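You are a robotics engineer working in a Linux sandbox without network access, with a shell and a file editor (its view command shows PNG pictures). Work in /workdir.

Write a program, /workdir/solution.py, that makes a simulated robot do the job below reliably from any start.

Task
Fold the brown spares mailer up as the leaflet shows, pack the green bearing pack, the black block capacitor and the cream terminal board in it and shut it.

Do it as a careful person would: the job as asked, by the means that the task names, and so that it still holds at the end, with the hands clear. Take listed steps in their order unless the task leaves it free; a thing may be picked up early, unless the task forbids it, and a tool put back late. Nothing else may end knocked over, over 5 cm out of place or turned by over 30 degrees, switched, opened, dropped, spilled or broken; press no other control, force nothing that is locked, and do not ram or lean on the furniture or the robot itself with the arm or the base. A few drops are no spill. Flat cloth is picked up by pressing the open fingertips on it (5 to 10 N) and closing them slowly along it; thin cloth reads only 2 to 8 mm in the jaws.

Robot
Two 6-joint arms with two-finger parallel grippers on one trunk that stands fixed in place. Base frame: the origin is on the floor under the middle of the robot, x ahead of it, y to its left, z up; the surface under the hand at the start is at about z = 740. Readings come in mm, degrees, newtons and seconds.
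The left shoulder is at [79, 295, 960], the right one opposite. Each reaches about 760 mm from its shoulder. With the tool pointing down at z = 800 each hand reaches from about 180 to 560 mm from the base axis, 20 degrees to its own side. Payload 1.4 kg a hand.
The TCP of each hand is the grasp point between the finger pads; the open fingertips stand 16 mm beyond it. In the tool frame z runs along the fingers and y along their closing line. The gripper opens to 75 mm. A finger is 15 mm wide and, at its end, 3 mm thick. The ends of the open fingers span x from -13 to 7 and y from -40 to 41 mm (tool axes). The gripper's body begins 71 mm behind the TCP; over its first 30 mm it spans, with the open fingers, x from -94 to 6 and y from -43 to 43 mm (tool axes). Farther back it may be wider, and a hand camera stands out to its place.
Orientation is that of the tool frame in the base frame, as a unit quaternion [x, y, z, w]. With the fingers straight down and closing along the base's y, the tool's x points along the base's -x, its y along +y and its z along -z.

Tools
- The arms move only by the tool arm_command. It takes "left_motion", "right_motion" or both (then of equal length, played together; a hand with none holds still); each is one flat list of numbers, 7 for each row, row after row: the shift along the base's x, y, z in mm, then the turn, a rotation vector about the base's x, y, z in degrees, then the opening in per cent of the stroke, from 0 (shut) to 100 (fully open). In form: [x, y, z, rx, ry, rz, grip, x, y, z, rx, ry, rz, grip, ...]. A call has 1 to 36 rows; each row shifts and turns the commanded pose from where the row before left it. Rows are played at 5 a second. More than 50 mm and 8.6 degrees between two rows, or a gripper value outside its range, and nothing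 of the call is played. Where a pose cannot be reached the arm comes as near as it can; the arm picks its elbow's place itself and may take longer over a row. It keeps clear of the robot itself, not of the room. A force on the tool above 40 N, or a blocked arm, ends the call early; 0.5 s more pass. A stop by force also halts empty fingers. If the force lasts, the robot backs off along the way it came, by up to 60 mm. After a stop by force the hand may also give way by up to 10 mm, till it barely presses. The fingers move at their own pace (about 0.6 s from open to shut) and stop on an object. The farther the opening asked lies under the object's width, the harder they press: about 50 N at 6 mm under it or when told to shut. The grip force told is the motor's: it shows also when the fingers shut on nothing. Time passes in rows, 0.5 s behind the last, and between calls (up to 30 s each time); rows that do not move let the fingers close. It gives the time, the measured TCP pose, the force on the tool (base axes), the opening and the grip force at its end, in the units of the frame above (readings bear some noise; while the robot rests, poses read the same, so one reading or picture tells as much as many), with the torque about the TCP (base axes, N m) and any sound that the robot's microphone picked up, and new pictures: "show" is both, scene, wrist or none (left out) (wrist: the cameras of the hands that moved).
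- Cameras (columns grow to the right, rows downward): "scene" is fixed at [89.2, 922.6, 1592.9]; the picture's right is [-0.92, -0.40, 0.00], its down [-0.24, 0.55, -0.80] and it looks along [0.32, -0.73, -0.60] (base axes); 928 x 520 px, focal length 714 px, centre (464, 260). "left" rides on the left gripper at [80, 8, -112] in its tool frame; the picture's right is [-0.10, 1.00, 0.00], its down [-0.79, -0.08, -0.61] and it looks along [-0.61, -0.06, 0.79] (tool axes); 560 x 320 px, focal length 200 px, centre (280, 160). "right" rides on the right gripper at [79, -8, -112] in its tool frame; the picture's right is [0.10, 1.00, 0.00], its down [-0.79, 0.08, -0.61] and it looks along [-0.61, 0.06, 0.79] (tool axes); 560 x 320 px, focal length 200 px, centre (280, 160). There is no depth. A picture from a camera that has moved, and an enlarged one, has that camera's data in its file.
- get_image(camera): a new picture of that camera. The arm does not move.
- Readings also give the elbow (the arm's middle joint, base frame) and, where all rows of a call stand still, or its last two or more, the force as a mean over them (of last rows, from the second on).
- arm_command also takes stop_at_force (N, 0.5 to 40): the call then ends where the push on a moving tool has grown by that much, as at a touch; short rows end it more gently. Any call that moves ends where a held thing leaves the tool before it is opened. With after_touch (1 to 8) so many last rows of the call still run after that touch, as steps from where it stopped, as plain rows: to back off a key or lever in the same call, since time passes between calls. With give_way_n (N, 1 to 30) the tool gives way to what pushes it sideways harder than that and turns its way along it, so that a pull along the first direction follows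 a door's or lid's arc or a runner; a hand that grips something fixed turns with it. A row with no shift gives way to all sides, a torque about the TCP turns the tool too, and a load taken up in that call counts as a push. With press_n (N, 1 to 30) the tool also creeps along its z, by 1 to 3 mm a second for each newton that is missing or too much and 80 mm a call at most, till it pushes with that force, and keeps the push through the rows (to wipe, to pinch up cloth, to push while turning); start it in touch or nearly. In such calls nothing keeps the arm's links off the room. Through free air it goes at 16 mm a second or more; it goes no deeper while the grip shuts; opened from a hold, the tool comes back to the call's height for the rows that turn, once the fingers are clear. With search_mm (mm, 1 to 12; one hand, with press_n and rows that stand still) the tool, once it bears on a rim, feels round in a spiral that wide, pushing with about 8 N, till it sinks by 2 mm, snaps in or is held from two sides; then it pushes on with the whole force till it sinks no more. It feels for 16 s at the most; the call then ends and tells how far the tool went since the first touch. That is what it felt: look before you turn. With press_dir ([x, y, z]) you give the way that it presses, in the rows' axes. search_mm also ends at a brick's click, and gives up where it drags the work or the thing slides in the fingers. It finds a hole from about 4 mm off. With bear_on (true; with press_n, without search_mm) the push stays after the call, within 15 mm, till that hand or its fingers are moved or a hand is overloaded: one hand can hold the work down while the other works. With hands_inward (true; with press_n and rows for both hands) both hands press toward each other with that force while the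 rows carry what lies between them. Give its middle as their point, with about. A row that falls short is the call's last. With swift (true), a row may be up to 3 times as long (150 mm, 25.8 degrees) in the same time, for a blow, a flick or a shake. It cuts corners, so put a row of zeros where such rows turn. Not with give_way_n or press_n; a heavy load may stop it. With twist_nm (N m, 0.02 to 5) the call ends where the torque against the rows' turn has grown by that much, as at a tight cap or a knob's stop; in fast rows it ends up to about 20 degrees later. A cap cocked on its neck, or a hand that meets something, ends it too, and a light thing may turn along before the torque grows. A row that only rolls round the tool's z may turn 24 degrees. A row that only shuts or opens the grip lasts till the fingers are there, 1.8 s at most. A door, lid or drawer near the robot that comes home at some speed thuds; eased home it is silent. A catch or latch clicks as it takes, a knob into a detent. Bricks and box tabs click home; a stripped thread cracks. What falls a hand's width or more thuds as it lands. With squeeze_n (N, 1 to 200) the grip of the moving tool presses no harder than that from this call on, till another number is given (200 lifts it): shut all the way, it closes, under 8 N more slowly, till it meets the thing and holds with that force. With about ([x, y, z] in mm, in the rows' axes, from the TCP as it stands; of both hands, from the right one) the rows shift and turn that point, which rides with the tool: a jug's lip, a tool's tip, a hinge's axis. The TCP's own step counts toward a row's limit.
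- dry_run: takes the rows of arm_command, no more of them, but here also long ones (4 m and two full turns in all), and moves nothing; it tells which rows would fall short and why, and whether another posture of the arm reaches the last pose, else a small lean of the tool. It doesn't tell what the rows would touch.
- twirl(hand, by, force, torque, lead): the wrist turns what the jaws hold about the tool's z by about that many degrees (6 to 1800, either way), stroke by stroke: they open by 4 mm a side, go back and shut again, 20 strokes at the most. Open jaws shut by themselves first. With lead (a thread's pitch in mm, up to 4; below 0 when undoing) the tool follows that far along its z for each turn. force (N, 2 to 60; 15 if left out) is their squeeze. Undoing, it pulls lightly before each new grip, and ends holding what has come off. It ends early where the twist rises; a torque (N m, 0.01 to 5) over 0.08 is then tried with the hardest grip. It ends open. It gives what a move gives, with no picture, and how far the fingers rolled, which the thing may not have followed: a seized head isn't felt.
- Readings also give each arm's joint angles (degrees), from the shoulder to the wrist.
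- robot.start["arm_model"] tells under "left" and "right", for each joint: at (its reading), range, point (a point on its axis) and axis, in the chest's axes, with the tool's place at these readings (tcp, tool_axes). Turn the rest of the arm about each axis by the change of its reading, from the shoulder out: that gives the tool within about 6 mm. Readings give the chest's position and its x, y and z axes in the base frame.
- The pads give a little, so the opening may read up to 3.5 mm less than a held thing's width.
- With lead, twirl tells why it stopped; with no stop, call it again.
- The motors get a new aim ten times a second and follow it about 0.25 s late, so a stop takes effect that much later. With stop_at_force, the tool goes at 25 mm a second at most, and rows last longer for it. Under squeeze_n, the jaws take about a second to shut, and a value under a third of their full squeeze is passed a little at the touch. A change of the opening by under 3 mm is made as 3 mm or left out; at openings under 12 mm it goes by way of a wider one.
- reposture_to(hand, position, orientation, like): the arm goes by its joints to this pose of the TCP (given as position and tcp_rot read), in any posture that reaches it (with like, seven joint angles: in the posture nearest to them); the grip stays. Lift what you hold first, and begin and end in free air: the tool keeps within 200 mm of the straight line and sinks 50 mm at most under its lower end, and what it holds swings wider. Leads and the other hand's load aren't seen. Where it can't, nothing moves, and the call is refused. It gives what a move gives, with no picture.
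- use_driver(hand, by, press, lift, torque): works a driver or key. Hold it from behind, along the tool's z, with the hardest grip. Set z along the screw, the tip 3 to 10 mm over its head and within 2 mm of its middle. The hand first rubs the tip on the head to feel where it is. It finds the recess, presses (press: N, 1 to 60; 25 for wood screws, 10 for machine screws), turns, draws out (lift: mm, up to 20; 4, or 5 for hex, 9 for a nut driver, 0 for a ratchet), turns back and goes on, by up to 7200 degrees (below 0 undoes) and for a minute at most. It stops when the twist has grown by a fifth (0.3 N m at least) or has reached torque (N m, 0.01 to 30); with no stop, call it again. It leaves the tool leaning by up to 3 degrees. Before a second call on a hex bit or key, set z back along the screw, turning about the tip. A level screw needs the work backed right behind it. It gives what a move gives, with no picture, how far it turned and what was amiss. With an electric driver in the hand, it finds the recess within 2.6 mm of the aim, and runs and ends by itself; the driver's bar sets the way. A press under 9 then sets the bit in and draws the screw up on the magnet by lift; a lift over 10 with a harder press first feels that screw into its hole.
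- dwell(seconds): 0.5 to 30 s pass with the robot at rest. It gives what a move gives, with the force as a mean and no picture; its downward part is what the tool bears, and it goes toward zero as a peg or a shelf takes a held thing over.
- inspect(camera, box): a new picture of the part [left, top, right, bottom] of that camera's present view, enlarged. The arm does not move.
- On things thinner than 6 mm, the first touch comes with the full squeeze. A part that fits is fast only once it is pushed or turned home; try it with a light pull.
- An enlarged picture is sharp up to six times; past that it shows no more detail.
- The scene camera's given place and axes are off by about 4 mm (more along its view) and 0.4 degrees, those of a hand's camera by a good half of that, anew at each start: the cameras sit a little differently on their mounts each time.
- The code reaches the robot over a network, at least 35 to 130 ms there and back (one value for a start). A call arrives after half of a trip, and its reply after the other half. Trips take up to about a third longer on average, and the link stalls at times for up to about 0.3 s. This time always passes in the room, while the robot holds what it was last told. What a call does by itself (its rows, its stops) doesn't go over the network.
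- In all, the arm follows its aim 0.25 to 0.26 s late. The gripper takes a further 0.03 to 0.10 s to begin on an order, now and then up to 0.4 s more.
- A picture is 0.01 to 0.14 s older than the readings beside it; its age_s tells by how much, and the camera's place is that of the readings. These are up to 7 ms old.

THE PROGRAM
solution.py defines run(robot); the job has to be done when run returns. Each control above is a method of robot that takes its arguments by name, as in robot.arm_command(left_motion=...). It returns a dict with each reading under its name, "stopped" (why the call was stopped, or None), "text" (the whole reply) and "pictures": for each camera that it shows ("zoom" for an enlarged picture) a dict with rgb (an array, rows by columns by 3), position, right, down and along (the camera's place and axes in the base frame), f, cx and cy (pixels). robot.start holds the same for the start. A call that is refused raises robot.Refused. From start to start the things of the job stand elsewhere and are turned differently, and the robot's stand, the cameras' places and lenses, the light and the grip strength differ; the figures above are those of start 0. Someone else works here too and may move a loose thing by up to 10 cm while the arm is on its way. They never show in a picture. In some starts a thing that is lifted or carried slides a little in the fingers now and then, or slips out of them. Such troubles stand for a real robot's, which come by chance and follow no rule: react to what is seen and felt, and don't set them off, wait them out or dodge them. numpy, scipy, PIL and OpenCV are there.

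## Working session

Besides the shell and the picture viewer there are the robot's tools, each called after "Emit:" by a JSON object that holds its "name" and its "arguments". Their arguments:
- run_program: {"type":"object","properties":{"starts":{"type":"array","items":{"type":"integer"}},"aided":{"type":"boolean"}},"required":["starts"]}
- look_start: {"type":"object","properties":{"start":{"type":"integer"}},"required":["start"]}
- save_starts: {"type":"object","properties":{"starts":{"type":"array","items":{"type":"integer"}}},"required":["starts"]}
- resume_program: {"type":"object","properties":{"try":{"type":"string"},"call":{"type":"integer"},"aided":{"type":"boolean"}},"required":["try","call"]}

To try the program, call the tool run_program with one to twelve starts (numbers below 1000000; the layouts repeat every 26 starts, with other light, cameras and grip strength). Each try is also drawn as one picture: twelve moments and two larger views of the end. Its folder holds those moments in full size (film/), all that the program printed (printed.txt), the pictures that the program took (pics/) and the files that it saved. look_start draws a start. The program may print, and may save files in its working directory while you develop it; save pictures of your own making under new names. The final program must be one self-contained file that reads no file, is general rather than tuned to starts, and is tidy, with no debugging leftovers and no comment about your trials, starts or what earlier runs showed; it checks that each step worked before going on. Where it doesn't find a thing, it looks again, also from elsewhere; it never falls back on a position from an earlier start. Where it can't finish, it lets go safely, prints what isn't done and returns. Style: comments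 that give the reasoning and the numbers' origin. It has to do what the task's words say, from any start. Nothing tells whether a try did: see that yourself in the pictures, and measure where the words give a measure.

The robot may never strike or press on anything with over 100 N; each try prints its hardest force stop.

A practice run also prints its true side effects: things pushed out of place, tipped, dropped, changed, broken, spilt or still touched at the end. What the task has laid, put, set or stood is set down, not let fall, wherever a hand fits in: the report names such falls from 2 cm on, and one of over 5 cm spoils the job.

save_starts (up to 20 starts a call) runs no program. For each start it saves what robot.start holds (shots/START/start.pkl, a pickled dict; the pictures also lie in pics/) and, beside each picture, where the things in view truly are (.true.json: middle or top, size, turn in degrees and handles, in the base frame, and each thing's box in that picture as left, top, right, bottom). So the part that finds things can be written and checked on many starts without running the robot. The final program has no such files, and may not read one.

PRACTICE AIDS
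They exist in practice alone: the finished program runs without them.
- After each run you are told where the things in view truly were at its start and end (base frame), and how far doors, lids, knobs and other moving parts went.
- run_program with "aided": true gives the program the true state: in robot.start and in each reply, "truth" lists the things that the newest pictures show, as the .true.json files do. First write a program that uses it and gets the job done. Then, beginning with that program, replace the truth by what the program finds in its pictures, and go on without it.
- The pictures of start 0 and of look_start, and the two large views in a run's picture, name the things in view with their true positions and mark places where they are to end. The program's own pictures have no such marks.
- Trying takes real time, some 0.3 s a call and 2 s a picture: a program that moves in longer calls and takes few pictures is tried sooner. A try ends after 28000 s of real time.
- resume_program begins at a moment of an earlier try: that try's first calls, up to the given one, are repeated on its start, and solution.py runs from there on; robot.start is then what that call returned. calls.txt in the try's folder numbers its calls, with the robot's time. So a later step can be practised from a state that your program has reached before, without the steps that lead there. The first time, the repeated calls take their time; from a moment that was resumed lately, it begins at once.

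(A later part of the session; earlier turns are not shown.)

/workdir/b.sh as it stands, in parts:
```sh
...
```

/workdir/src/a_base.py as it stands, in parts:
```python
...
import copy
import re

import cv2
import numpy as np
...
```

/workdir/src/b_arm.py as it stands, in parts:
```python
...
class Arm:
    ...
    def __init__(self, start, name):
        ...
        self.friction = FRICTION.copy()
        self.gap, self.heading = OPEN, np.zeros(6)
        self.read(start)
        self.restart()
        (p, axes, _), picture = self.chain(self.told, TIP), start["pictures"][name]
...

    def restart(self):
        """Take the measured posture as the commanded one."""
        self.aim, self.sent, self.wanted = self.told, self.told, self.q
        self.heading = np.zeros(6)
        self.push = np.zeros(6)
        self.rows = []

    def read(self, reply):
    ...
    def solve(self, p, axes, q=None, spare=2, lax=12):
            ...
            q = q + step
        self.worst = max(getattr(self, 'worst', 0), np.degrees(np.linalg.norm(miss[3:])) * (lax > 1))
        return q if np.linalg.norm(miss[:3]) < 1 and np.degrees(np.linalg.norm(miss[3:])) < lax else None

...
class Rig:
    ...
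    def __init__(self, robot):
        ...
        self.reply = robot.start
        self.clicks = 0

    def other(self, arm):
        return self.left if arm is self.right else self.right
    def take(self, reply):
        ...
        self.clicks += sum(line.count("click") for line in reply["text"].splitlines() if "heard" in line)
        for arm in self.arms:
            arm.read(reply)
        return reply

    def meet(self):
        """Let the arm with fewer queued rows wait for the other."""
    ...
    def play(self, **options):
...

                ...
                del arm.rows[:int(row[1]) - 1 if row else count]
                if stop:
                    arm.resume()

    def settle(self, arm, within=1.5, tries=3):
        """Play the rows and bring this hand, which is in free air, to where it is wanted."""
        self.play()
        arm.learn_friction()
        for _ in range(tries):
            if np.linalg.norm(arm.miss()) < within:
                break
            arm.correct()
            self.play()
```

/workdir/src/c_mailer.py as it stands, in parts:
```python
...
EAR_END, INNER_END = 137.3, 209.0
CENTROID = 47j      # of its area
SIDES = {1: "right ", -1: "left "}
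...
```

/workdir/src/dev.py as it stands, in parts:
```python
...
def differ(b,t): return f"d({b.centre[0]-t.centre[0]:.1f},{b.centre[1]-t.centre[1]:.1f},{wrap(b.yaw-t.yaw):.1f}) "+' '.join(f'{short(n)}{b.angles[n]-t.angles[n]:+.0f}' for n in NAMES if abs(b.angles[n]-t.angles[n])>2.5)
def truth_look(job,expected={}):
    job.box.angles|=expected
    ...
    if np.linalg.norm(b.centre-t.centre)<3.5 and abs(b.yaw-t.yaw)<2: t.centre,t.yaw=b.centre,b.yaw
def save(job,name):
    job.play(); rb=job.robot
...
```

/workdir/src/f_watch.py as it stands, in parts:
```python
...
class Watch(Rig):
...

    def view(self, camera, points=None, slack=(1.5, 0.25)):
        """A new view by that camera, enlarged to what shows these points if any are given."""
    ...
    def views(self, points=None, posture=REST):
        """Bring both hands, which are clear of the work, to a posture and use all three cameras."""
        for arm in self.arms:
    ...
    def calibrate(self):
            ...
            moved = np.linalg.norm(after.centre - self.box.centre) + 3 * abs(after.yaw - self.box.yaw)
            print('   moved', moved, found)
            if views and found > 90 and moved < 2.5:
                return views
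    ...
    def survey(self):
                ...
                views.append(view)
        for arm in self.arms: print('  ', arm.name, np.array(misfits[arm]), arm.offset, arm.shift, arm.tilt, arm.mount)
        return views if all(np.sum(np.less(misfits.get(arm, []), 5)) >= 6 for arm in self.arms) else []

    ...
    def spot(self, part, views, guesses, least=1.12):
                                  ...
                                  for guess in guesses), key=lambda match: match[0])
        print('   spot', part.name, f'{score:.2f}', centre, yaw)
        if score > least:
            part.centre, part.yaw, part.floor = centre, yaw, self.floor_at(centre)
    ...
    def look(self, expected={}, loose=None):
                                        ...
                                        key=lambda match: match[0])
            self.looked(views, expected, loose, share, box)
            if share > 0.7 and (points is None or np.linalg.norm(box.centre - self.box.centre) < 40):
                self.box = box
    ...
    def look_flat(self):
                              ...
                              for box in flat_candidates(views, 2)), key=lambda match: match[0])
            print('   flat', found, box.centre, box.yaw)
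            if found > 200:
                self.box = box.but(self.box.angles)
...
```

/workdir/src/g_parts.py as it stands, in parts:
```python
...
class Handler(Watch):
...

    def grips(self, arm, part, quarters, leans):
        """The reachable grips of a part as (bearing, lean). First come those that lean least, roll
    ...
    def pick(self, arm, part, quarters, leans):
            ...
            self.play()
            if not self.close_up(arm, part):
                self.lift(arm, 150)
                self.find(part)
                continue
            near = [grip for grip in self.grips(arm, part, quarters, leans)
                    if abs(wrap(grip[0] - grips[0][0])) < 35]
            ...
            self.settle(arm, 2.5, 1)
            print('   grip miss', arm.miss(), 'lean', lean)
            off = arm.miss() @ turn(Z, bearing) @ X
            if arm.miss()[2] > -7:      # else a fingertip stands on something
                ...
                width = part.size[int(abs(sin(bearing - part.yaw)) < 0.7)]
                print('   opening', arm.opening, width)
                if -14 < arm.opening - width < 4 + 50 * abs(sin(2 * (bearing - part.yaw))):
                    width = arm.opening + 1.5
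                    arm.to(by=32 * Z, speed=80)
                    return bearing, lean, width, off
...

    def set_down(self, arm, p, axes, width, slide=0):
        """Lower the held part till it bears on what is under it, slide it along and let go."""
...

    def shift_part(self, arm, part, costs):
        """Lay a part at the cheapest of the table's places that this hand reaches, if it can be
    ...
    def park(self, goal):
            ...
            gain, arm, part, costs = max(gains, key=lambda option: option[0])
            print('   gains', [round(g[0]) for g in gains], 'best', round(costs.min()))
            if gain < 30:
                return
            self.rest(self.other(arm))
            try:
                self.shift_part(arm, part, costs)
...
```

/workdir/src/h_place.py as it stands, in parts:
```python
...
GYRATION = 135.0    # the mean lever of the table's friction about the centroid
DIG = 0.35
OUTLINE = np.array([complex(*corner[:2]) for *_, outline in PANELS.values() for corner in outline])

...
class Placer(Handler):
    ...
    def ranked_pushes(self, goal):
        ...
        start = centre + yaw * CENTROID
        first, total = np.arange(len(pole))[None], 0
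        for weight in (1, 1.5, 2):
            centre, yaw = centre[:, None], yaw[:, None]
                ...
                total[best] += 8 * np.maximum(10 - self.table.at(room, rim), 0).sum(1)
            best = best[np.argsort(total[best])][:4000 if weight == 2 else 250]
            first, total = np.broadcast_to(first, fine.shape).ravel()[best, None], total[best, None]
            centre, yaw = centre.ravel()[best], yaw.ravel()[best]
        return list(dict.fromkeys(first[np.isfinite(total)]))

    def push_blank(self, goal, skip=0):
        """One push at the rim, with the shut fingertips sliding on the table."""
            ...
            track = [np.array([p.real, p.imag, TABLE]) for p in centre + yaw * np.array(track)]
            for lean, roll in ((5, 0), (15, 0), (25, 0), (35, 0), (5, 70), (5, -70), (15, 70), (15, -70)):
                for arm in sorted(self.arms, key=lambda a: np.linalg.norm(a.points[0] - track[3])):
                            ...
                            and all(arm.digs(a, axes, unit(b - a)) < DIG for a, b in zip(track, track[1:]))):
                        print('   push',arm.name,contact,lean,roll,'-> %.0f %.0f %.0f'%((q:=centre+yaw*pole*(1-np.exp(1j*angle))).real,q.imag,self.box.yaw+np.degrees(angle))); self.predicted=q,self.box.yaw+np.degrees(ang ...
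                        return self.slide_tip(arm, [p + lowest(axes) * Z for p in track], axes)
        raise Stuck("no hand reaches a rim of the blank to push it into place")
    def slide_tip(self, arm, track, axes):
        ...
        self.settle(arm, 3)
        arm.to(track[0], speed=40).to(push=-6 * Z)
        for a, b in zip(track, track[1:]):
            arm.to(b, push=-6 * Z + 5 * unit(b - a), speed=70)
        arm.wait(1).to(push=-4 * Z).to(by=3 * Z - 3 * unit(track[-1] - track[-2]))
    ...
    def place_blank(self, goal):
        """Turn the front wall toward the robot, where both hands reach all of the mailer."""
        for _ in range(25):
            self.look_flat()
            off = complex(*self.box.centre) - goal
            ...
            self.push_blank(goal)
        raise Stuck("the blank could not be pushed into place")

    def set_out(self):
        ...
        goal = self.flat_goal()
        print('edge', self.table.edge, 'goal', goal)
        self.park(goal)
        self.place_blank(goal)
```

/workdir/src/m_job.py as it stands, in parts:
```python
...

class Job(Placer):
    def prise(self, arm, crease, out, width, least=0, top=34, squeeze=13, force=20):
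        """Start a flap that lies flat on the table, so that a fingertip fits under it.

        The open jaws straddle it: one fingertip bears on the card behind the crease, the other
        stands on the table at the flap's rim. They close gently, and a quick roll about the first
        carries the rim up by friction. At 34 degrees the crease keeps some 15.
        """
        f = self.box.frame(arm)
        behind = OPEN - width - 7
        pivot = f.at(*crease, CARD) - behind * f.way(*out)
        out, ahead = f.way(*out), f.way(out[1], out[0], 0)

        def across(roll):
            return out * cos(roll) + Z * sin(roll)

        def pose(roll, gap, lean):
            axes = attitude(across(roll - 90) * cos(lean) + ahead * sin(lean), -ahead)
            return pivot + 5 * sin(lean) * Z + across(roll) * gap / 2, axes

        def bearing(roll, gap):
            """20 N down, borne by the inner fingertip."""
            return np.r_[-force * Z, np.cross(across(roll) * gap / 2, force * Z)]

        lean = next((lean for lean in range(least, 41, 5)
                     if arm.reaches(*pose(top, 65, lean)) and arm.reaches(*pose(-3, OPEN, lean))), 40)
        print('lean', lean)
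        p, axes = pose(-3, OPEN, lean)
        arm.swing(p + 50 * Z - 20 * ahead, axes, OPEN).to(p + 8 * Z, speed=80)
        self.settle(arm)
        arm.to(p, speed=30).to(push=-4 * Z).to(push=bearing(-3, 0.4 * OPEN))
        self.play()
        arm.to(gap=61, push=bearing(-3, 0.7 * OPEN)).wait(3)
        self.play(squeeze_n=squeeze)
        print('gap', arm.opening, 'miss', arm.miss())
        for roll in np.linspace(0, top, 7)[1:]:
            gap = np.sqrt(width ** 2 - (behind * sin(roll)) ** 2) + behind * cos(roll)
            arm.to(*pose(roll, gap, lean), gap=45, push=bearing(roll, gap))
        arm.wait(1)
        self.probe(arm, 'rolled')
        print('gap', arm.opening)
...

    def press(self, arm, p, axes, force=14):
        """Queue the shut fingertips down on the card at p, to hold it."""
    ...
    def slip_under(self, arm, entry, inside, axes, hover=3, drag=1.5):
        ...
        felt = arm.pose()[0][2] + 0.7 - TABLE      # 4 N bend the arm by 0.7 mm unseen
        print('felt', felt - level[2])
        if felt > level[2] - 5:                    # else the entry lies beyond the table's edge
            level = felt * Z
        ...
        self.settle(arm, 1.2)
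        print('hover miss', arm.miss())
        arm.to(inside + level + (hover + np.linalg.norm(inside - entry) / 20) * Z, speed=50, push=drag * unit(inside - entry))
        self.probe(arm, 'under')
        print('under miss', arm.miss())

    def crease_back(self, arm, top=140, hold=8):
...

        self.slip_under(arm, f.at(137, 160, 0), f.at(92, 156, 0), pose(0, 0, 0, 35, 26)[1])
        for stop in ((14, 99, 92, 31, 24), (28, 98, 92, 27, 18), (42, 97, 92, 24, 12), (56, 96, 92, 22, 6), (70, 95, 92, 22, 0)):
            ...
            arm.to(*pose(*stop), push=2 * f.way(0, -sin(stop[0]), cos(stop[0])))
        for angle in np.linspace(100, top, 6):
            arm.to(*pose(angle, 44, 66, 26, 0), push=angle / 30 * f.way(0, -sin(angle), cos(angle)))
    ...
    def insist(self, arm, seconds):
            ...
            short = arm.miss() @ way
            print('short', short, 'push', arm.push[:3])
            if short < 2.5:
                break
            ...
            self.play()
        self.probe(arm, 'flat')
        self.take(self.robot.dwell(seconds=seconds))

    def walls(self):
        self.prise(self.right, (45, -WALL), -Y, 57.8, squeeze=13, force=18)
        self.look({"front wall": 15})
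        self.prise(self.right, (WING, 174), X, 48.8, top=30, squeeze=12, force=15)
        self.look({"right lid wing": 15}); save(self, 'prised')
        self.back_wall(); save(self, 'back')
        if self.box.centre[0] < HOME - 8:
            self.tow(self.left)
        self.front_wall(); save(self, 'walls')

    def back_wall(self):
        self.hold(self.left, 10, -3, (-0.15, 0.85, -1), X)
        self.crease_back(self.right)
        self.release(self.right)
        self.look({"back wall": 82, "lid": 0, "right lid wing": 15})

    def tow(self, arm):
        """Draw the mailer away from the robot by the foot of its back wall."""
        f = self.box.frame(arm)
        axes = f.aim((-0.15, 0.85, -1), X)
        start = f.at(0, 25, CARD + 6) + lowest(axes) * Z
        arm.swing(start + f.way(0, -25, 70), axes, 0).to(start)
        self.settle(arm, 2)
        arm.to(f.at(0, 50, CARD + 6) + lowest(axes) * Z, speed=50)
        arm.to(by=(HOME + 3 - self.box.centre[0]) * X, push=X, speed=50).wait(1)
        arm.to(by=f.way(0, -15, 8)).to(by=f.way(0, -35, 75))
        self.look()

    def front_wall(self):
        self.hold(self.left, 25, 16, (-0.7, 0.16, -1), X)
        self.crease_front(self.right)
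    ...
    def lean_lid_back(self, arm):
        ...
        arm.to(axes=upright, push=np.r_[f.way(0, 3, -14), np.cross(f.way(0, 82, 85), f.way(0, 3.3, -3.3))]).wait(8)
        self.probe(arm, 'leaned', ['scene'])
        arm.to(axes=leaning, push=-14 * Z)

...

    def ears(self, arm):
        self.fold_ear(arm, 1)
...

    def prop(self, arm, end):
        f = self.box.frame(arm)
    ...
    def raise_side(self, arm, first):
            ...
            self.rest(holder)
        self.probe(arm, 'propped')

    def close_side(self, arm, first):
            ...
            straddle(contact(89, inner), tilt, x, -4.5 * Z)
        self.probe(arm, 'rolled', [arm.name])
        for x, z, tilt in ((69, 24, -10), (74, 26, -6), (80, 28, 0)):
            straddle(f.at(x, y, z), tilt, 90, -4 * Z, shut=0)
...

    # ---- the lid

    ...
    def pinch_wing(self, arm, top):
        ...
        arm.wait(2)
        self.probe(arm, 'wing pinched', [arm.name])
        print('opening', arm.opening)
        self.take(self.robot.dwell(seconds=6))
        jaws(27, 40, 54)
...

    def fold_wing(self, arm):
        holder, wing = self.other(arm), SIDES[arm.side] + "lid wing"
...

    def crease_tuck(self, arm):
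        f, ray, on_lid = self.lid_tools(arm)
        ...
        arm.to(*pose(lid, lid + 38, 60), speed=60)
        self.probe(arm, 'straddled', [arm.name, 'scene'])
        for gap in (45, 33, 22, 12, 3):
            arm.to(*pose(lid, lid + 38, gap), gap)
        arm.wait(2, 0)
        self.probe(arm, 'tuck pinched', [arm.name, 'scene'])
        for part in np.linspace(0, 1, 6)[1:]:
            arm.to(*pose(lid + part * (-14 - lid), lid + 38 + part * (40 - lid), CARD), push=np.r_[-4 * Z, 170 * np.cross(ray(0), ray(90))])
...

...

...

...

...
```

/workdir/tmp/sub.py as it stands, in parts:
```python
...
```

```bash
cd /workdir; rm -rf tmp/src_054; cp -r src tmp/src_054; cat > tmp/e1.py <<'EOF'
exec(open('/workdir/tmp/sub.py').read())
sub('b_arm.py',[
("        self.gap, self.heading = OPEN, np.zeros(6)\n","        self.gap, self.heading = OPEN, np.zeros(6)\n        self.source = None      # the pose in which it took up the part that it holds\n"),
("""        self.aim, self.sent, self.wanted = self.told, self.told, self.q
        self.heading = np.zeros(6)
        self.push = np.zeros(6)
        self.rows = []
""","""        self.sent, self.heading = self.told, np.zeros(6)
        self.cancel()

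    def cancel(self):
        \"\"\"Drop the queued rows.\"\"\"
        self.aim, self.wanted, self.push, self.rows = self.sent, self.q, np.zeros(6), []
"""),
("        self.worst = max(getattr(self, 'worst', 0), np.degrees(np.linalg.norm(miss[3:])) * (lax > 1))\n",
 "        self.worst = max(getattr(self, 'worst', 0), np.degrees(np.linalg.norm(miss[3:])) * (lax > 1))  #d\n"),
("        self.clicks = 0\n","        self.clicks = 0\n        self.astray = False     # whether a commanded pose is no longer the one that was sent\n"),
("""                if stop:
                    arm.resume()
""","""                if stop:
                    arm.resume()
            short = re.findall(r"short by ([\\d.]+) mm and ([\\d.]+) degrees", self.reply["text"])
            if any(float(way) > 2 or float(angle) > 1 for way, angle in short):
                self.astray = True
                raise Stopped("an arm fell short of its pose")

    def reposture(self, arm, q):
        \"\"\"Go to a posture by the robot's own planner, which also sets the commanded pose anew.\"\"\"
        p, axes, _ = arm.chain(np.array(q))
        self.take(self.robot.reposture_to(hand=arm.name, position=p.tolist(), like=np.insert(q, 2, 0).tolist(),
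                                          orientation=Rotation.from_matrix(axes).as_quat().tolist()))
        arm.sent, arm.heading = np.array(q, float), np.zeros(6)
        arm.cancel()
"""),
])
sub('f_watch.py',[
("""        for arm in self.arms:
            arm.posture(posture, OPEN).wait(2)
        self.play()
        return [self.view(camera, points) for camera in self.eyes]
""","""        self.stand_by(posture)
        return [self.view(camera, points) for camera in self.eyes]
"""),
("""    def view(self, camera,""","""    def stand_by(self, posture=REST):
        \"\"\"Bring both hands, which are clear of the work, to a posture and let them come to rest.\"\"\"
        for arm in self.arms:
            if arm.rows or np.abs(arm.wanted - posture).max() > 1:
                arm.posture(posture, OPEN).wait(2)
        self.play()

    def view(self, camera,"""),
('''"""Bring both hands, which are clear of the work, to a posture and use all three cameras."""''','''"""Use all three cameras, with the hands in that posture."""'''),
("            print('   moved', moved, found)\n","            print('   moved', moved, found)  #d\n"),
("arm.tilt, arm.mount)\n        return views","arm.tilt, arm.mount)  #d\n        return views"),
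("centre, yaw)\n        if score > least","centre, yaw)  #d\n        if score > least"),
("loose, share, box)\n","loose, share, box)  #d\n"),
("found, box.centre, box.yaw)\n","found, box.centre, box.yaw)  #d\n"),
])
sub('g_parts.py',[
("""    def grips(self, arm,""","""    def retreat(self):
        \"\"\"After a stop: lay a held part back, let go of the card and draw both hands clear.\"\"\"
        for arm in self.arms:
            arm.cancel()
        for arm in self.arms:
            source, arm.source = arm.source, None
            with suppress(Stuck):
                if source and arm.opening > 20:
                    self.lift(arm, 85)
                    self.set_down(arm.swing(source[0] + 80 * Z, source[1]), *source, arm.opening)
                arm.to().wait(2, min(OPEN, arm.opening + 15))
                if arm.pose()[0][2] < TABLE + 150:
                    arm.back(70)
                self.lift(arm, 150)
            with suppress(Stopped):
                self.play(squeeze_n=200)
        if self.astray:
            for arm in self.arms:
                self.reposture(arm, REST)
            self.astray = False
        self.stand_by()

    def attempt(self, step, *details):
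        \"\"\"Do a step and stand by, or back off if it goes wrong. Tells whether it went through.\"\"\"
        try:
            step(*details)
            self.stand_by()
            return True
        except (Stopped, OutOfReach, Dropped) as trouble:
            print('TROUBLE', repr(trouble))  #d
            self.retreat()
            return False

    def grips(self, arm,"""),
("'lean', lean)\n","'lean', lean)  #d\n"),
("arm.opening, width)\n                if","arm.opening, width)  #d\n                if"),
("""                    width = arm.opening + 1.5
""","""                    arm.source, width = (p, axes), arm.opening + 1.5
"""),
(("    def set_down(","    def shift_part"),'''    def lower(self, arm, p, axes, width):
        """Lower the held part to 7 mm over its place. Gives the height by which it hangs up."""
        self.play()
        if arm.opening > width - 8:
            arm.to(p + 7 * Z, axes, speed=70)
            self.play()
            if arm.miss()[2] > -6:
                self.settle(arm, 2, 2)
        if arm.opening < width - 8:
            raise Dropped("a part slipped from the fingers")
        return -arm.miss()[2]

    def set_down(self, arm, p, axes, width, slide=0):
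        """Let the held part bear on what is under it, slide it along and let go."""
        self.lower(arm, p, axes, width)
        arm.to(p - Z, speed=30).to(push=-2 * Z)
        if np.any(slide):
            arm.to(by=slide, push=1.2 * unit(slide) - Z, speed=25)
        arm.wait(1).to().wait(2, width + 9)
        arm.source = None

'''),
("""        if not self.close_up(arm, part):
            self.lift(arm, 150)
            self.find(part)

    def parking""","""        seen = self.close_up(arm, part)
        self.lift(arm, 110)
        if not seen:
            self.find(part)

    def parking"""),
("'best', round(costs.min()))\n","'best', round(costs.min()))  #d\n"),
(("            self.rest(self.other(arm))\n            try:",None),'''            if not self.attempt(self.shift_part, arm, part, costs):
                self.find(part)

    def in_box(self, part):
        """A part's outline in the mailer's frame."""
        outline = corners(part.size) @ turn(Z, part.yaw).T + [*(part.centre - self.box.centre), 0]
        return outline @ turn(Z, self.box.yaw)

    def packed(self, part):
        return (np.abs(self.in_box(part).mean(0)[:2]) < (75, 50)).all()

    def free_span(self, side):
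        """The ends of the free stretch along the box on that side of the parts that are in it."""
        taken = [side * self.in_box(part)[:, 0] for part in self.parts if self.packed(part)]
        return side * np.max(taken), side * INSIDE

    def pack_part(self, part, side, middle):
        """The parts lie across the box in a row. The first goes to `middle`; the others are lowered
        halfway between it and a side wall, then slid up to it, which leaves room for the wings."""
        arm = self.hand_for(part)
        f, box = self.box.frame(arm), self.box.frame(self.right)
        if not (held := self.pick(arm, part, across_length(part), [PACKING_LEAN])):
            self.shift_part(arm, part, np.abs(self.table.places - complex(*f.at(200, 10, 0)[:2])))
            if not (held := self.pick(arm, part, across_length(part), [PACKING_LEAN])):
                raise OutOfReach(f"the {part.name} lies the wrong way round")
        _, _, width, off = held
        x, slide, floor = middle, 0, TABLE + CARD
        if side:
            near, far = self.free_span(side)
            spare = (abs(far - near) - part.size[1]) / 2
            x, slide = (near + far) / 2, -side * np.clip(spare - 1, 0, 12)
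            if spare < 2:       # no room is left on the floor, but the box is high enough for two layers
                x, floor = np.clip(x, -40, 40), floor + 20
        here = f.axes.T @ (arm.pose(arm.wanted)[0] - f.origin)
        outward = self.box.yaw + (0 if arm.side > 0 else 180)
        p, axes = grip_pose(box.at(x - arm.side * off, -3, 0)[:2], floor, outward, PACKING_LEAN)
        arm.to(f.at(max(here[0], 200), here[1], here[2])).swing(f.at(190, -12, here[2]), axes)
        arm.to(f.at(150, -12, 82))
        for _ in range(3):
            arm.to(np.r_[p[:2], TABLE + 82] + f.way(0, -5, 0))
            self.settle(arm, 3, 2)
            hang = self.lower(arm, p, axes, width)
            print('   hang', hang)  #d
            if hang < 6:
                break
            p = p + box.way(4 * side * (1 if hang < 25 else -1), 0, 0)      # off its neighbour, or the wall
        else:
            raise Stopped(f"the {part.name} doesn't go in")
        self.set_down(arm, p, axes, width, box.way(slide, 0, 0))
        arm.to(by=f.way(0, -3, 75), speed=80).wait(2)
        self.play()
        part.centre, part.yaw, part.floor = box.at(x + slide, -3, 0)[:2], self.box.yaw + 90, floor
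        self.close_up(arm, part)
        self.lift(arm, 130)

    def pack(self):
        left, first, right = sorted(self.parts, key=lambda part: -part.centre[1])
        for part, side in ((first, 0), (left, -1), (right, 1)):
            for _ in range(4):
                if not self.attempt(self.pack_part, part, side, (left.size[1] - right.size[1]) / 2):
                    self.find(part)
                self.look({}, ["lid"])
                if self.packed(part):
                    break
            else:
                raise Stuck(f"the {part.name} could not be packed")
'''),
])
sub('a_base.py',[("import re\n","import re\nfrom contextlib import suppress\n")])
sub('c_mailer.py',[("CENTROID = 47j ","INSIDE = 80.0       # from the middle to a finished side wall\nCENTROID = 47j ")])
sub('h_place.py',[
("DIG = 0.35\n","DIG = 0.45          # rubber fingertips grip the table by about 1, so they jam near 1; see Arm.digs\n"),
("((5, 0), (15, 0), (25, 0), (35, 0), (5, 70)","((5, 0), (-5, 0), (15, 0), (25, 0), (35, 0), (5, 70)"),
("self.box.yaw+np.degrees(angle)\n","self.box.yaw+np.degrees(angle)  #d\n"),
(("        for _ in range(25):\n","        raise Stuck(\"the blank could not be pushed"),"""        skip = 0
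        self.look_flat()
        for _ in range(25):
            before = self.box
            off = complex(*before.centre) - goal
            if abs(off.real) < 8 and abs(off.imag) < 22 and abs(wrap(before.yaw + 90)) < 5:
                return
            self.attempt(self.push_blank, goal, skip)
            self.look_flat()
            moved = np.linalg.norm(self.box.centre - before.centre) + 2 * abs(wrap(self.box.yaw - before.yaw))
            skip = 0 if moved > 2.5 else skip + 1
"""),
("'goal', goal)\n","'goal', goal)  #d\n"),
])
EOF
python3 tmp/e1.py; sed -i 's/^Job.play=play;/Job.reposture=lambda *a:None; Job.play=play;/; s/def look(job,exp={}):/def look(job,exp={},loose=None):/' tmp/ghost.py; (export OMP_NUM_THREADS=1; timeout 560 python3 tmp/g4.py 'range(0,26,2)' > tmp/g4a.txt 2>&1 & timeout 560 python3 tmp/g4.py 'range(1,26,2)' > tmp/g4b.txt 2>&1 &) ; sleep 45; cat tmp/g4a.txt tmp/g4b.txt
```

```text
0 edge 245.0 goal (377-5j) ['b10', 'c10', 'g10'] [(570, 325), (485, 325), (335, -360)] [11, 0, 0] yyy pushes 2  9s
2 edge 245.0 goal (382-5j) ['c10', 'g10'] [(425, 350), (525, 331), (410, -360)] [0, 0, 0] yyy pushes 1 no hand reaches a rim of the blank to push it into place 9s
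4 edge 295.0 goal (382-5j) ['c20', 'b10'] [(382, 499), (525, 455), (380, -360)] [0, 0, 0] yyy pushes 4  9s
6 edge 295.0 goal (382-5j) ['c10', 'b10'] [(461, 350), (555, 325), (535, -335)] [0, 0, 0] yyy pushes 5  10s
1 edge 245.0 goal (382-5j) ['b10', 'g10'] [(390, 350), (545, 325), (363, -365)] [0, 0, 0] yyy pushes 1 no hand reaches a rim of the blank to push it into place 10s
3 edge 195.0 goal (362-5j) ['g10', 'b10'] [(485, 325), (570, 325), (347, -373)] [0, 11, 0] yyy pushes 4 no hand reaches a rim of the blank to push it into place 7s
5 edge 295.0 goal (382-5j) ['c10'] [(565, 330), (476, 472), (505, -335)] [6, 0, 0] yyy pushes 2  5s
7 edge 245.0 goal (382-5j) ['c10'] [(331, 467), (511, 346), (330, -360)] [0, 0, 0] yyy pushes 3  8s
9 edge 195.0 goal (347-5j) ['c10'] [(332, 437), (499, 367), (285, -360)] [0, 0, 0] yyn pushes 4  8s
```

```bash
cd /workdir; sleep 60; cat tmp/g4a.txt tmp/g4b.txt | grep "no hand"; cat > tmp/g5.py <<'EOF'
exec(open('/workdir/tmp/g4.py').read())
print(j.box.centre,j.box.yaw,goal)
centre,yaw=complex(*j.box.centre),heading(j.box.yaw)
R=j.ranked_pushes(goal); print(len(R))
for index in R[:6]:
    contact,normal,pole,angle=(c[index] for c in pushes())
    track=[contact-18*normal]+[pole+(contact-4*normal-pole)*np.exp(1j*a) for a in np.linspace(0,angle,5)]
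    track=[np.array([p.real,p.imag,TABLE]) for p in centre+yaw*np.array(track)]
    print(contact,track[0],track[5])
    for arm in j.arms:
        out=unit((track[3]-arm.points[0])*[1,1,0]); row=[]
        for lean in (-10,-5,5,15):
          for roll in (0,70,-70):
            axes=attitude(out*sin(lean)-Z*cos(lean),turn(Z,roll)@-out)
            if all(arm.reaches(p,axes) for p in (track[0],track[5],track[3],track[0]+60*Z,track[5]+90*Z)): row.append(f'{lean},{roll}:{max(arm.digs(a,axes,unit(b-a)) for a,b in zip(track,track[1:])):.2f}')
        print('   ',arm.name,row)
EOF
OMP_NUM_THREADS=1 timeout 200 python3 tmp/g5.py '[2]'
```

```text
2 edge 245.0 goal (382-5j) ['c10', 'g10'] [(425, 350), (525, 331), (410, -360)] [0, 0, 0] yyy pushes 1 no hand reaches a rim of the blank to push it into place 9s
1 edge 245.0 goal (382-5j) ['b10', 'g10'] [(390, 350), (545, 325), (363, -365)] [0, 0, 0] yyy pushes 1 no hand reaches a rim of the blank to push it into place 10s
3 edge 195.0 goal (362-5j) ['g10', 'b10'] [(485, 325), (570, 325), (347, -373)] [0, 11, 0] yyy pushes 4 no hand reaches a rim of the blank to push it into place 7s
19 edge 195.0 goal (342-5j) ['b10', 'g10'] [(305, 330), (525, 325), (317, -369)] [60, 0, 0] yyy pushes 1 no hand reaches a rim of the blank to push it into place 9s
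23 edge 195.0 goal (377-5j) ['c10', 'b10', 'g10'] [(285, 355), (490, 325), (525, -335)] [0, 7, 0] yyy pushes 2 no hand reaches a rim of the blank to push it into place 8s
25 edge 295.0 goal (382-5j) ['b10', 'g10'] [(345, 350), (430, 350), (439, -350)] [0, 0, 30] yyy pushes 1 no hand reaches a rim of the blank to push it into place 8s
2 edge 245.0 goal (382-5j) ['c10', 'g10'] [(425, 350), (525, 331), (410, -360)] [0, 0, 0] yyy pushes 3  12s
[381.59  10.6 ] -94.4560147678893 (382-5j)
11
(-137.3-80j) [313.9  171.64 740.  ] [298.09 131.35 740.  ]
    left ['-10,0:-0.00', '-10,70:0.42', '-10,-70:-0.40', '-5,0:0.01', '-5,70:0.49', '-5,-70:-0.30', '5,0:0.30', '5,70:0.84', '5,-70:0.19', '15,-70:0.55']
    right ['15,0:-0.67', '15,70:-0.72', '15,-70:-0.79']
(-212-30j) [369.55 242.23 740.  ] [350.41 204.1  740.  ]
    left ['-10,0:0.16', '-10,70:0.39', '-10,-70:-0.30', '-5,0:0.08', '-5,70:0.38', '-5,-70:-0.35', '5,0:0.06', '5,70:0.46', '5,-70:-0.18', '15,0:0.18', '15,70:0.40', '15,-70:0.01']
    right []
(-137.3-80j) [313.9  171.64 740.  ] [304.63 143.82 740.  ]
    left ['-10,0:0.02', '-10,70:0.42', '-10,-70:-0.39', '-5,0:0.02', '-5,70:0.49', '-5,-70:-0.30', '5,0:0.30', '5,70:0.85', '5,-70:0.18', '15,0:0.71', '15,70:0.91', '15,-70:0.53']
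    right ['15,0:-0.67', '15,70:-0.72', '15,-70:-0.79']
(-212-30j) [369.55 242.23 740.  ] [343.72 210.81 740.  ]
    left ['-10,0:0.30', '-10,70:0.38', '-10,-70:-0.22', '-5,0:0.14', '-5,70:0.39', '-5,-70:-0.35', '5,0:0.07', '5,70:0.46', '5,-70:-0.18', '15,0:0.18', '15,70:0.40', '15,-70:0.01']
    right []
(-212-30j) [369.55 242.23 740.  ] [358.6  215.56 740.  ]
    left ['-10,0:0.17', '-10,70:0.38', '-10,-70:-0.30', '-5,0:0.07', '-5,70:0.39', '-5,-70:-0.35', '5,0:0.07', '5,70:0.46', '5,-70:-0.19', '15,0:0.18', '15,70:0.39', '15,-70:0.00']
    right []
(-137.3-80j) [313.9  171.64 740.  ] [302.28 145.46 740.  ]
    left ['-10,0:0.11', '-10,70:0.45', '-10,-70:-0.37', '-5,0:0.06', '-5,70:0.49', '-5,-70:-0.30', '5,0:0.30', '5,70:0.85', '5,-70:0.18', '15,70:0.91', '15,-70:0.53']
    right ['15,0:-0.67', '15,70:-0.72', '15,-70:-0.79']
```

```bash
cd /workdir; cat > tmp/e2.py <<'EOF'
exec(open('/workdir/tmp/sub.py').read())
sub('h_place.py',[
("for lean, roll in ((5, 0), (-5, 0), (15, 0), (25, 0), (35, 0), (5, 70), (5, -70), (15, 70), (15, -70)):","for roll, lean in product((0, 70, -70), (5, -5, 15, 25, 35)):"),
("        first, total = np.arange(len(pole))[None], 0\n","        first, total, ranking = np.arange(len(pole))[None], 0, []\n"),
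("            best = best[np.argsort(total[best])][:4000 if weight == 2 else 250]\n","            best = best[np.argsort(total[best])][:250]\n"),
("""            centre, yaw = centre.ravel()[best], yaw.ravel()[best]
        return list(dict.fromkeys(first[np.isfinite(total)]))
""","""            centre, yaw = centre.ravel()[best], yaw.ravel()[best]
            ranking = [*first[np.isfinite(total)], *ranking]
        return list(dict.fromkeys(ranking))
"""),
])
sub('a_base.py',[("from contextlib import suppress\n","from contextlib import suppress\nfrom itertools import product\n")])
EOF
python3 tmp/e2.py; pkill -f g4.py; (export OMP_NUM_THREADS=1; timeout 560 python3 tmp/g4.py 'range(0,26,2)' > tmp/g4a.txt 2>&1 & timeout 560 python3 tmp/g4.py 'range(1,26,2)' > tmp/g4b.txt 2>&1 &) 
cat > tmp/e3.py <<'EOF'
exec(open('/workdir/tmp/sub.py').read())
sub('m_job.py',[
(("class Job(Placer):","    def press("),'''class Job(Placer):
    def fold(self, creases, step, *details, loose=None):
        """Do a step, with more effort each time, till the pictures show that it worked. `creases`
        gives the angle that each is expected to keep and the least that will do."""
        expected = {name: usual for name, (usual, _) in creases.items()}
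        for effort in range(4):
            self.attempt(step, *details, effort)
            self.look(expected, loose)
            if not (short := [name for name, (_, least) in creases.items() if self.box.angles[name] < least]):
                return
            print('RETRY', short)  #d
        raise Stuck(f"the {short[0]} did not stay folded")

    def prise(self, arm, crease, out, width, effort, least=0, top=34, force=18):
        """Start a flap that lies flat on the table, so that a fingertip fits under it.

        The open jaws straddle it: one fingertip slides on the table up to its rim, the other then
        bears on the card behind the crease. They close gently, and a quick roll about the second
        carries the rim up by friction. At 34 degrees the crease keeps some 15.
        """
        f = self.box.frame(arm)
        rim = f.at(*crease, 0) + width * f.way(*out)
        out, ahead = f.way(*out), f.way(out[1], out[0], 0)
        behind, top, force = OPEN - width, top + 3 * effort, force + 2 * effort

        def across(roll):
            return out * cos(roll) + Z * sin(roll)

        def pose(pivot, roll, lean, gap=OPEN):
            axes = attitude(across(roll - 90) * cos(lean) + ahead * sin(lean), -ahead)
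            return pivot + 5 * sin(lean) * Z + across(roll) * gap / 2, axes

        def borne(push, roll, offset):
            """A push that is borne so far inward of the jaws' middle."""
            return np.r_[push, np.cross(-offset * across(roll), push)]

        def outer_tip():
            """How far it is beyond the rim, and over the table."""
            p, axes = arm.pose()
            tip = p + axes[:, 1] * np.sign(axes[:, 1] @ out) * OPEN / 2 - rim
            return tip @ out, tip[2] - 5 * sin(lean)

        pivot = rim + 6 * out - OPEN * across(-7)
        lean = next((lean for lean in range(least, 41, 5)
                     if all(arm.reaches(*pose(pivot, roll, lean)) for roll in (-7, top))), 40)
        p, axes = pose(pivot, -7, lean)
        arm.swing(p + 50 * Z - 20 * ahead, axes, OPEN).to(p + 8 * Z, speed=80)
        self.settle(arm)
        arm.to(p - Z, speed=30).to(push=borne(-3 * Z, -7, -OPEN / 2))
        self.play()
        print('lean', lean, 'landed %.1f %.1f' % outer_tip())  #d
        down = 2 * Z * (outer_tip()[1] > -3.5)      # else the rim is beyond the table's edge
        for count in range(1, 8):
            if outer_tip()[0] < -1.5:
                break
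            arm.to(p - 4 * count * out, push=borne(-down - 2 * out, -7, -OPEN / 2))
            self.play()
        print('slid', count, '%.1f %.1f' % outer_tip())  #d
        pivot = rim + (outer_tip()[0] - OPEN) * out + CARD * Z
        arm.wanted = arm.q
        arm.to(*pose(pivot, -2, lean), push=-4 * Z).to(push=borne(-force * Z, -2, 0.35 * OPEN))
        self.play()
        arm.wait(4, 68)
        self.play(squeeze_n=0.7 * force)
        print('gap', arm.opening, 'miss', arm.miss())  #d
        for roll in np.linspace(0, top, 7)[1:]:
            gap = np.sqrt(width ** 2 - (behind * sin(roll)) ** 2) + behind * cos(roll)
            arm.to(*pose(pivot, roll, lean, gap), gap=50, push=borne(-force * Z, roll, gap / 2))
        arm.wait(1)
        self.probe(arm, 'rolled')  #d
        arm.wait(2, OPEN).to().to(by=5 * out + 15 * Z).to(p + 60 * Z - 20 * ahead, axes)
        self.play(squeeze_n=200)

'''),
("        print('felt', felt - level[2])\n","        print('felt', felt - level[2])  #d\n"),
("        print('hover miss', arm.miss())\n",""),
("""        self.probe(arm, 'under')
        print('under miss', arm.miss())
""","""        self.probe(arm, 'under')  #d
"""),
(("        self.slip_under(arm, f.at(137, 160, 0)","        for angle in np.linspace(100, top, 6):"),"""        low = self.box.angles["back wall"] - 14
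        if low < 8:
            self.slip_under(arm, f.at(137, 160, 0), f.at(92, 156, 0), pose(0, 0, 0, 35, 26)[1], 2.5)
            for stop in ((14, 99, 92, 31, 24), (28, 98, 92, 27, 18), (42, 97, 92, 24, 12), (56, 96, 92, 22, 6), (70, 95, 92, 22, 0)):
                arm.to(*pose(*stop), push=2 * f.way(0, -sin(stop[0]), cos(stop[0])))
            self.probe(arm, 'lifted')  #d
            arm.to(*pose(45, 92, 96, 24, 5)).to(*pose(28, 86, 100, 25, 8))
            low = 14
        else:
            arm.swing(*pose(low, 78, 165, 27, 10), 0)
        arm.to(*pose(low, 78, 100, 27, 10)).to(*pose(low + 1, 76, 62, 27, 10))
        for stop in ((30, 74, 62, 25, 6), (48, 73, 64, 23, 0), (66, 72, 66, 22, -5), (84, 70, 66, 22, -8), (88, 42, 66, 22, -8)):
            if stop[0] > low:
                arm.to(*pose(*stop), push=2 * f.way(0, -sin(stop[0]), cos(stop[0])))
"""),
("            print('short', short, 'push', arm.push[:3])\n",""),
("        self.probe(arm, 'flat')\n","        self.probe(arm, 'flat')  #d\n"),
(("    def walls(self):","    def tow("),'''    def walls(self):
        self.fold({"front wall": (16, 9)}, self.prise, self.right, (45, -WALL), -Y, 57.8)
        arms = sorted(self.arms, key=lambda arm: np.linalg.norm(self.box.frame(arm).at(100, 174, 0) - arm.points[0]))
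        save(self, 'prised')  #d
        self.fold({"back wall": (82, 65)}, self.back_wall, arms,
                  loose=["back wall", "lid", "left lid wing", "right lid wing"])
        save(self, 'back')  #d
        for _ in range(3):
            if self.box.centre[0] < HOME - 8:
                self.attempt(self.tow, self.left)
                self.look()
        self.fold({"front wall": (86, 70)}, self.front_wall)
        save(self, 'walls')  #d

    def prise_wing(self, arm, effort):
        self.prise(arm, (WING, 174), X, 48.8, effort, top=30, force=16)

    def back_wall(self, arms, effort):
        arm = arms[effort % 2]
        wing = SIDES[arm.side] + "lid wing"
        if self.box.angles["back wall"] < 22 and self.box.angles[wing] < 12:
            self.fold({wing: (17, 12)}, self.prise_wing, arm)
        self.hold(self.other(arm), 10, -3, (-0.15, 0.85, -1), X)
        self.crease_back(arm)
        self.release(arm)

'''),
("""        arm.to(by=f.way(0, -15, 8)).to(by=f.way(0, -35, 75))
        self.look()

    def front_wall(self):
""","""        arm.to(by=f.way(0, -15, 8)).to(by=f.way(0, -35, 75))

    def front_wall(self, effort):
"""),
("""        self.release(self.right)
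        self.look({"front wall": 86})
""","""        self.release(self.right)
"""),
("        self.probe(arm, 'leaned', ['scene'])\n",""),
(("    def ears(self, arm):","    def prop("),""),
("        self.probe(arm, 'propped')\n","        self.probe(arm, 'propped')  #d\n"),
(("        self.probe(arm, 'rolled', [arm.name])\n        for x, z, tilt","    # ---- the lid"),'''        self.probe(arm, 'rolled')  #d
        for x, z, tilt in ((69, 24, -10), (74, 26, -6), (80, 28, 0)):
            straddle(f.at(x, y, z), tilt, 90, -4 * Z, shut=0)
        arm.wait(3)
        self.play(squeeze_n=22)
        self.probe(arm, 'pinched', [arm.name])  #d
        for z, tilt in ((26.5, -7), (25, -14), (23, -21)):
            straddle(f.at(80, y, z), tilt, 90, -9 * Z, shut=0, couple=400)
            self.play()
            self.probe(arm, f'down {tilt}')  #d
            if self.clicks >= 2:
                break
        arm.to(arm.pose()[0], tilted(0), push=-2 * Z)
        if first:
            self.unprop(self.other(arm), 1)
        self.play()
        arm.wait(2, 50).to().back(70)
        self.play(squeeze_n=200)

    def ready_side(self, arm, effort):
        side, angles = SIDES[arm.side], self.box.angles
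        self.hold_inside(self.other(arm))
        for end, ear in ((1, "back ear"), (-1, "front ear")):
            if angles[side + ear] < 62:
                self.fold_ear(arm, end)
        self.lift(arm, 70)
        if angles[side + "inner wall"] < 9:
            self.prise(arm, (INNER, -10), X, INNER_END - INNER, effort, 20, 36)
        if arm is self.left:
            self.prop(arm, -1)
            self.unprop(arm, -1)
        self.release(arm)

    def roll_side(self, arm, first):
        if first:
            self.hold_inside(self.other(arm))
        else:
            self.lean_lid_back(self.other(arm))
        self.raise_side(arm, first)
        self.close_side(arm, first)
        self.lift(arm, 130)

    def latch_side(self, arm, first):
        """Each of the two tabs clicks as it drops into its slot, and the wall then stays upright."""
        side, self.clicks = SIDES[arm.side], 0
        outer, top, inner = side + "outer wall", side + "wall top", side + "inner wall"
        for count in range(4):
            self.attempt(self.roll_side, arm, first)
            self.look({outer: 89.5, top: 82, inner: 98}, [outer])
            if self.box.angles[outer] > 80 and (self.clicks >= 2 or count >= 2):
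                return
            print('RETRY side', self.clicks)  #d
        raise Stuck(f"the {side}side wall did not latch")

    def sides(self):
        for arm in (self.right, self.left):
            side = SIDES[arm.side]
            self.fold({side + "front ear": (86, 62), side + "back ear": (86, 62), side + "inner wall": (13, 8)},
                      self.ready_side, arm)
        save(self, 'ears')  #d
        self.latch_side(self.left, True)
        save(self, 's1')  #d
        self.latch_side(self.right, False)
        save(self, 's2')  #d

'''),
("""        self.probe(arm, 'wing pinched', [arm.name])
        print('opening', arm.opening)
""","""        self.probe(arm, 'wing pinched', [arm.name])  #d
        self.play()
"""),
(("    def fold_wing(self","    def crease_tuck"),'''    def fold_wing(self, arm, effort):
        holder = self.other(arm)
        self.clasp(holder)
        self.pinch_wing(arm, min(170, 156 + 6 * effort))
        self.meet()
        self.unclasp(holder)
        self.lift(arm, 160)

'''),
("def crease_tuck(self, arm):","def crease_tuck(self, arm, effort):"),
("        self.probe(arm, 'straddled', [arm.name, 'scene'])\n",""),
("        self.probe(arm, 'tuck pinched', [arm.name, 'scene'])\n","        self.probe(arm, 'tuck pinched', [arm.name])  #d\n        self.play()\n"),
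("        self.probe(arm, 'tuck folded', [arm.name, 'scene'])\n","        self.probe(arm, 'tuck folded', ['scene'])  #d\n        self.play()\n"),
(("        self.look({'tuck': 53})\n","    def shut_lid"),'''
    def flaps(self):
        for arm in (self.right, self.left):
            wing = SIDES[arm.side] + "lid wing"
            self.fold({wing: (93, 89)}, self.fold_wing, arm, loose=["lid", wing])
        save(self, 'wings')  #d
        self.fold({"tuck": (53, 40)}, self.crease_tuck, self.left, loose=["lid", "tuck"])
        save(self, 'flaps')  #d

    def shut(self):
        self.fold({"lid": (90, 85), "tuck": (90, 0)}, self.shut_lid, self.right)

'''),
("def shut_lid(self, arm):","def shut_lid(self, arm, effort):"),
("                print('        miss', f.axes.T @ miss, 'lead', f.axes.T @ lead)\n",""),
("            if tuck > 110: self.probe(arm, f'{lid:.0f} {tuck:.0f}', [arm.name])\n","            if tuck > 110: self.probe(arm, f'{lid:.0f} {tuck:.0f}', [arm.name])  #d\n"),
("""0.8 * ray(-90), 2)
            if lid in (65, 82): self.probe(arm, f'{lid:.0f}', [arm.name])
""","""0.8 * ray(-90), 2)
            if lid in (53, 65): self.probe(arm, f'{lid:.0f}', [arm.name])  #d
"""),
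("""speed=40)
            if lid in (65, 82): self.probe(arm, f'{lid:.0f}', [arm.name])
""","""speed=40)
"""),
("        self.probe(arm, 'shut', [arm.name, 'scene'])\n","        self.probe(arm, 'shut', ['scene'])  #d\n        self.play()\n"),
("        self.look({'lid': 90, 'tuck': 90})",""),
("        self.probe(arm, 'under')  #d\n","        self.probe(arm, 'under')  #d\n        self.play()\n"),
("        self.probe(arm, 'rolled')  #d\n        arm.wait(2, OPEN)","        self.probe(arm, 'rolled')  #d\n        self.play()\n        arm.wait(2, OPEN)"),
("        self.probe(arm, 'propped')  #d\n","        self.probe(arm, 'propped')  #d\n        self.play()\n"),
("        self.probe(arm, 'rolled')  #d\n        for x, z","        self.probe(arm, 'rolled')  #d\n        self.play()\n        for x, z"),
])
sub('dev.py',[
(("def truth_look(","def save("),'''def looked(job,views,expected,loose,share,box):
    record(job,'look',views,expected=expected,loose=loose,found=box); tag=' '.join(map(short,expected)); job.robot.seen=set(job.robot.T); tell(job,'look '+tag); shot(job,views,tag)
    print(f'      share {share:.2f}',f'({box.centre[0]:.0f},{box.centre[1]:.0f},{box.yaw:.0f})',' '.join(f'{short(n)}{box.angles[n]:.0f}' for n in dict.fromkeys([*expected,*loose])),'|',differ(box,true_box(job)) if 'brown spares mailer' in job.robot.T else '')
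Job.looked=looked
'''),
])
EOF
python3 tmp/e3.py; cat > t/a.py <<'EOF'
def run(robot):
    job=Job(Counted(robot))
    guarded(job,['set_out',lambda:save(job,'placed'),'walls','sides','pack',lambda:save(job,'packed'),'flaps','shut'])
EOF
./b.sh t/a.py; python3 -m pyflakes solution.py 2>&1 | head; sleep 100; cat tmp/g4a.txt tmp/g4b.txt | cut -c1-150
```

```text
python3.13: No module named pyflakes
0 edge 245.0 goal (377-5j) ['b10', 'c10', 'g10'] [(570, 325), (485, 325), (335, -360)] [11, 0, 0] yyy pushes 2  12s
2 edge 245.0 goal (382-5j) ['c10', 'g10'] [(425, 350), (525, 331), (410, -360)] [0, 0, 0] yyy pushes 4  13s
4 edge 295.0 goal (382-5j) ['c20', 'b10'] [(382, 499), (525, 455), (380, -360)] [0, 0, 0] yyy pushes 4  14s
6 edge 295.0 goal (382-5j) ['c10', 'b10'] [(461, 350), (555, 325), (535, -335)] [0, 0, 0] yyy pushes 5  13s
8 edge 345.0 goal (402-5j) ['b15', 'c10'] [(524, 402), (445, 435), (485, -335)] [0, 0, 0] yyy pushes 3  11s
10 edge 295.0 goal (382-5j) ['c10', 'b10'] [(406, 392), (485, 425), (490, -335)] [0, 0, 0] yyy pushes 4  12s
1 edge 245.0 goal (382-5j) ['b10', 'g10'] [(390, 350), (545, 325), (363, -365)] [0, 0, 0] yyy pushes 4  19s
3 edge 195.0 goal (362-5j) ['g10', 'b10'] [(485, 325), (570, 325), (347, -373)] [0, 11, 0] yyy pushes 5  13s
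5 edge 295.0 goal (382-5j) ['c10'] [(565, 330), (476, 472), (505, -335)] [6, 0, 0] yyy pushes 2  9s
7 edge 245.0 goal (382-5j) ['c10'] [(331, 467), (511, 346), (330, -360)] [0, 0, 0] yyy pushes 3  12s
9 edge 195.0 goal (347-5j) ['c10'] [(332, 437), (499, 367), (285, -360)] [0, 0, 0] yyn pushes 3  9s
11 edge 345.0 goal (402-5j) ['b25', 'c10', 'g10'] [(475, 420), (390, 405), (520, -335)] [0, 0, 0] yyy pushes 2  14s
13 edge 245.0 goal (382-5j) ['c10', 'g10'] [(500, 325), (391, 344), (485, -335)] [0, 15, 0] yyy pushes 2  11s
```

```bash
cd /workdir; sed -i 's/"tuck": (90, 0)}/"tuck": (90, -90)}/' src/m_job.py; cat > tmp/g6.py <<'EOF'
exec(open('/workdir/tmp/g4.py').read().split('for n in eval')[0])
_play=Job.play
def play2(job,**k): _play(job,**k); job.clicks+=1
Job.play=play2
for cx,cy,yaw in ((382,-5,-90),(402,15,-94),(347,-25,-86)):
    j=ghost((cx,cy),yaw); j.log=[]; t=time.time()
    T=truth(0)
    for p,c,y in zip(j.parts,((485,325),(570,325),(335,-360)),(10,40,100)): p.centre,p.yaw=np.array(c,float),y
    j.table=Table(S[0]*2,j.box,j.parts)
    _tow=Job.tow
    def tow(a): _tow(j,a); j.box.centre[0]=412
    j.tow=tow
    for s in ('walls','sides','pack','flaps','shut'):
        if s=='pack': j.box.angles['lid']=-12
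        if s=='flaps': j.held=0
        for a in j.arms: a.worst=0
        buf=io.StringIO()
        with contextlib.redirect_stdout(buf): getattr(j,s)()
        print(s,j.rows,[round(a.worst,1) for a in j.arms],[l for l in buf.getvalue().split('\n') if 'TROUB' in l or 'RETRY' in l or l.startswith('lean')],j.log)
    print(time.time()-t)
EOF
OMP_NUM_THREADS=1 timeout 300 python3 tmp/g6.py; cat tmp/g4a.txt tmp/g4b.txt | grep -c pushes;  grep "no hand" tmp/g4?.txt
```

```text
walls 410 [np.float64(0.0), np.float64(0.0)] ['lean 0 landed 5.9 -1.0', 'lean 30 landed 6.1 -1.0'] []
sides 1114 [np.float64(0.0), np.float64(0.0)] ['lean 20 landed 6.0 -1.0', 'lean 20 landed 6.0 -1.0'] []
pack 1350 [np.float64(0.0), np.float64(0.0)] [] ['b20', 'g20', 'c20']
flaps 1594 [np.float64(0.0), np.float64(0.0)] [] ['b20', 'g20', 'c20']
shut 1660 [0, np.float64(0.0)] [] ['b20', 'g20', 'c20']
13.212923765182495
walls 418 [np.float64(0.0), np.float64(0.0)] ['lean 5 landed 5.9 -1.0', 'lean 35 landed 6.1 -1.0'] []
sides 1119 [np.float64(0.0), np.float64(0.0)] ['lean 20 landed 6.0 -1.0', 'lean 20 landed 6.0 -1.0'] []
pack 1355 [np.float64(0.0), np.float64(0.0)] [] ['b20', 'g20', 'c20']
flaps 1595 [np.float64(0.0), np.float64(0.0)] [] ['b20', 'g20', 'c20']
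shut 1661 [0, np.float64(0.0)] [] ['b20', 'g20', 'c20']
14.161670207977295
walls 420 [np.float64(1.0), np.float64(0.0)] ['lean 0 landed 5.9 -1.0', 'lean 25 landed 6.1 -1.0'] []
sides 1127 [np.float64(0.0), np.float64(0.0)] ['lean 20 landed 6.0 -1.0', 'lean 20 landed 6.0 -1.0'] []
pack 1366 [np.float64(0.0), np.float64(0.0)] [] ['b20', 'g20', 'c20']
flaps 1607 [np.float64(0.0), np.float64(0.0)] [] ['b20', 'g20', 'c20']
shut 1673 [0, np.float64(0.0)] [] ['b20', 'g20', 'c20']
10.955200910568237
22
```

```bash
cd /workdir; python3 - <<'EOF'
exec(open('/workdir/tmp/sub.py').read())
sub('m_job.py',[("            self.probe(arm, 'lifted')  #d\n","            self.probe(arm, 'lifted')  #d\n            self.play()\n")])
EOF
cat > t/a.py <<'EOF'
def resync(job):
    job.retreat()
    for a in job.arms: print('before',a.aim-a.q)
    job.astray=True; job.retreat()
    for a in job.arms: print('after',a.aim-a.q)
    job.stand_by(LOOKOUTS[1]); job.stand_by()
    for a in job.arms: print('moved',a.aim-a.q)
def run(robot):
    job=Job(Counted(robot))
    guarded(job,['set_out',lambda:save(job,'placed'),'walls','sides','pack',lambda:save(job,'packed'),'flaps','shut'])
    guarded(job,[lambda:resync(job)])
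EOF
./b.sh t/a.py
```

```text
(no output)
```

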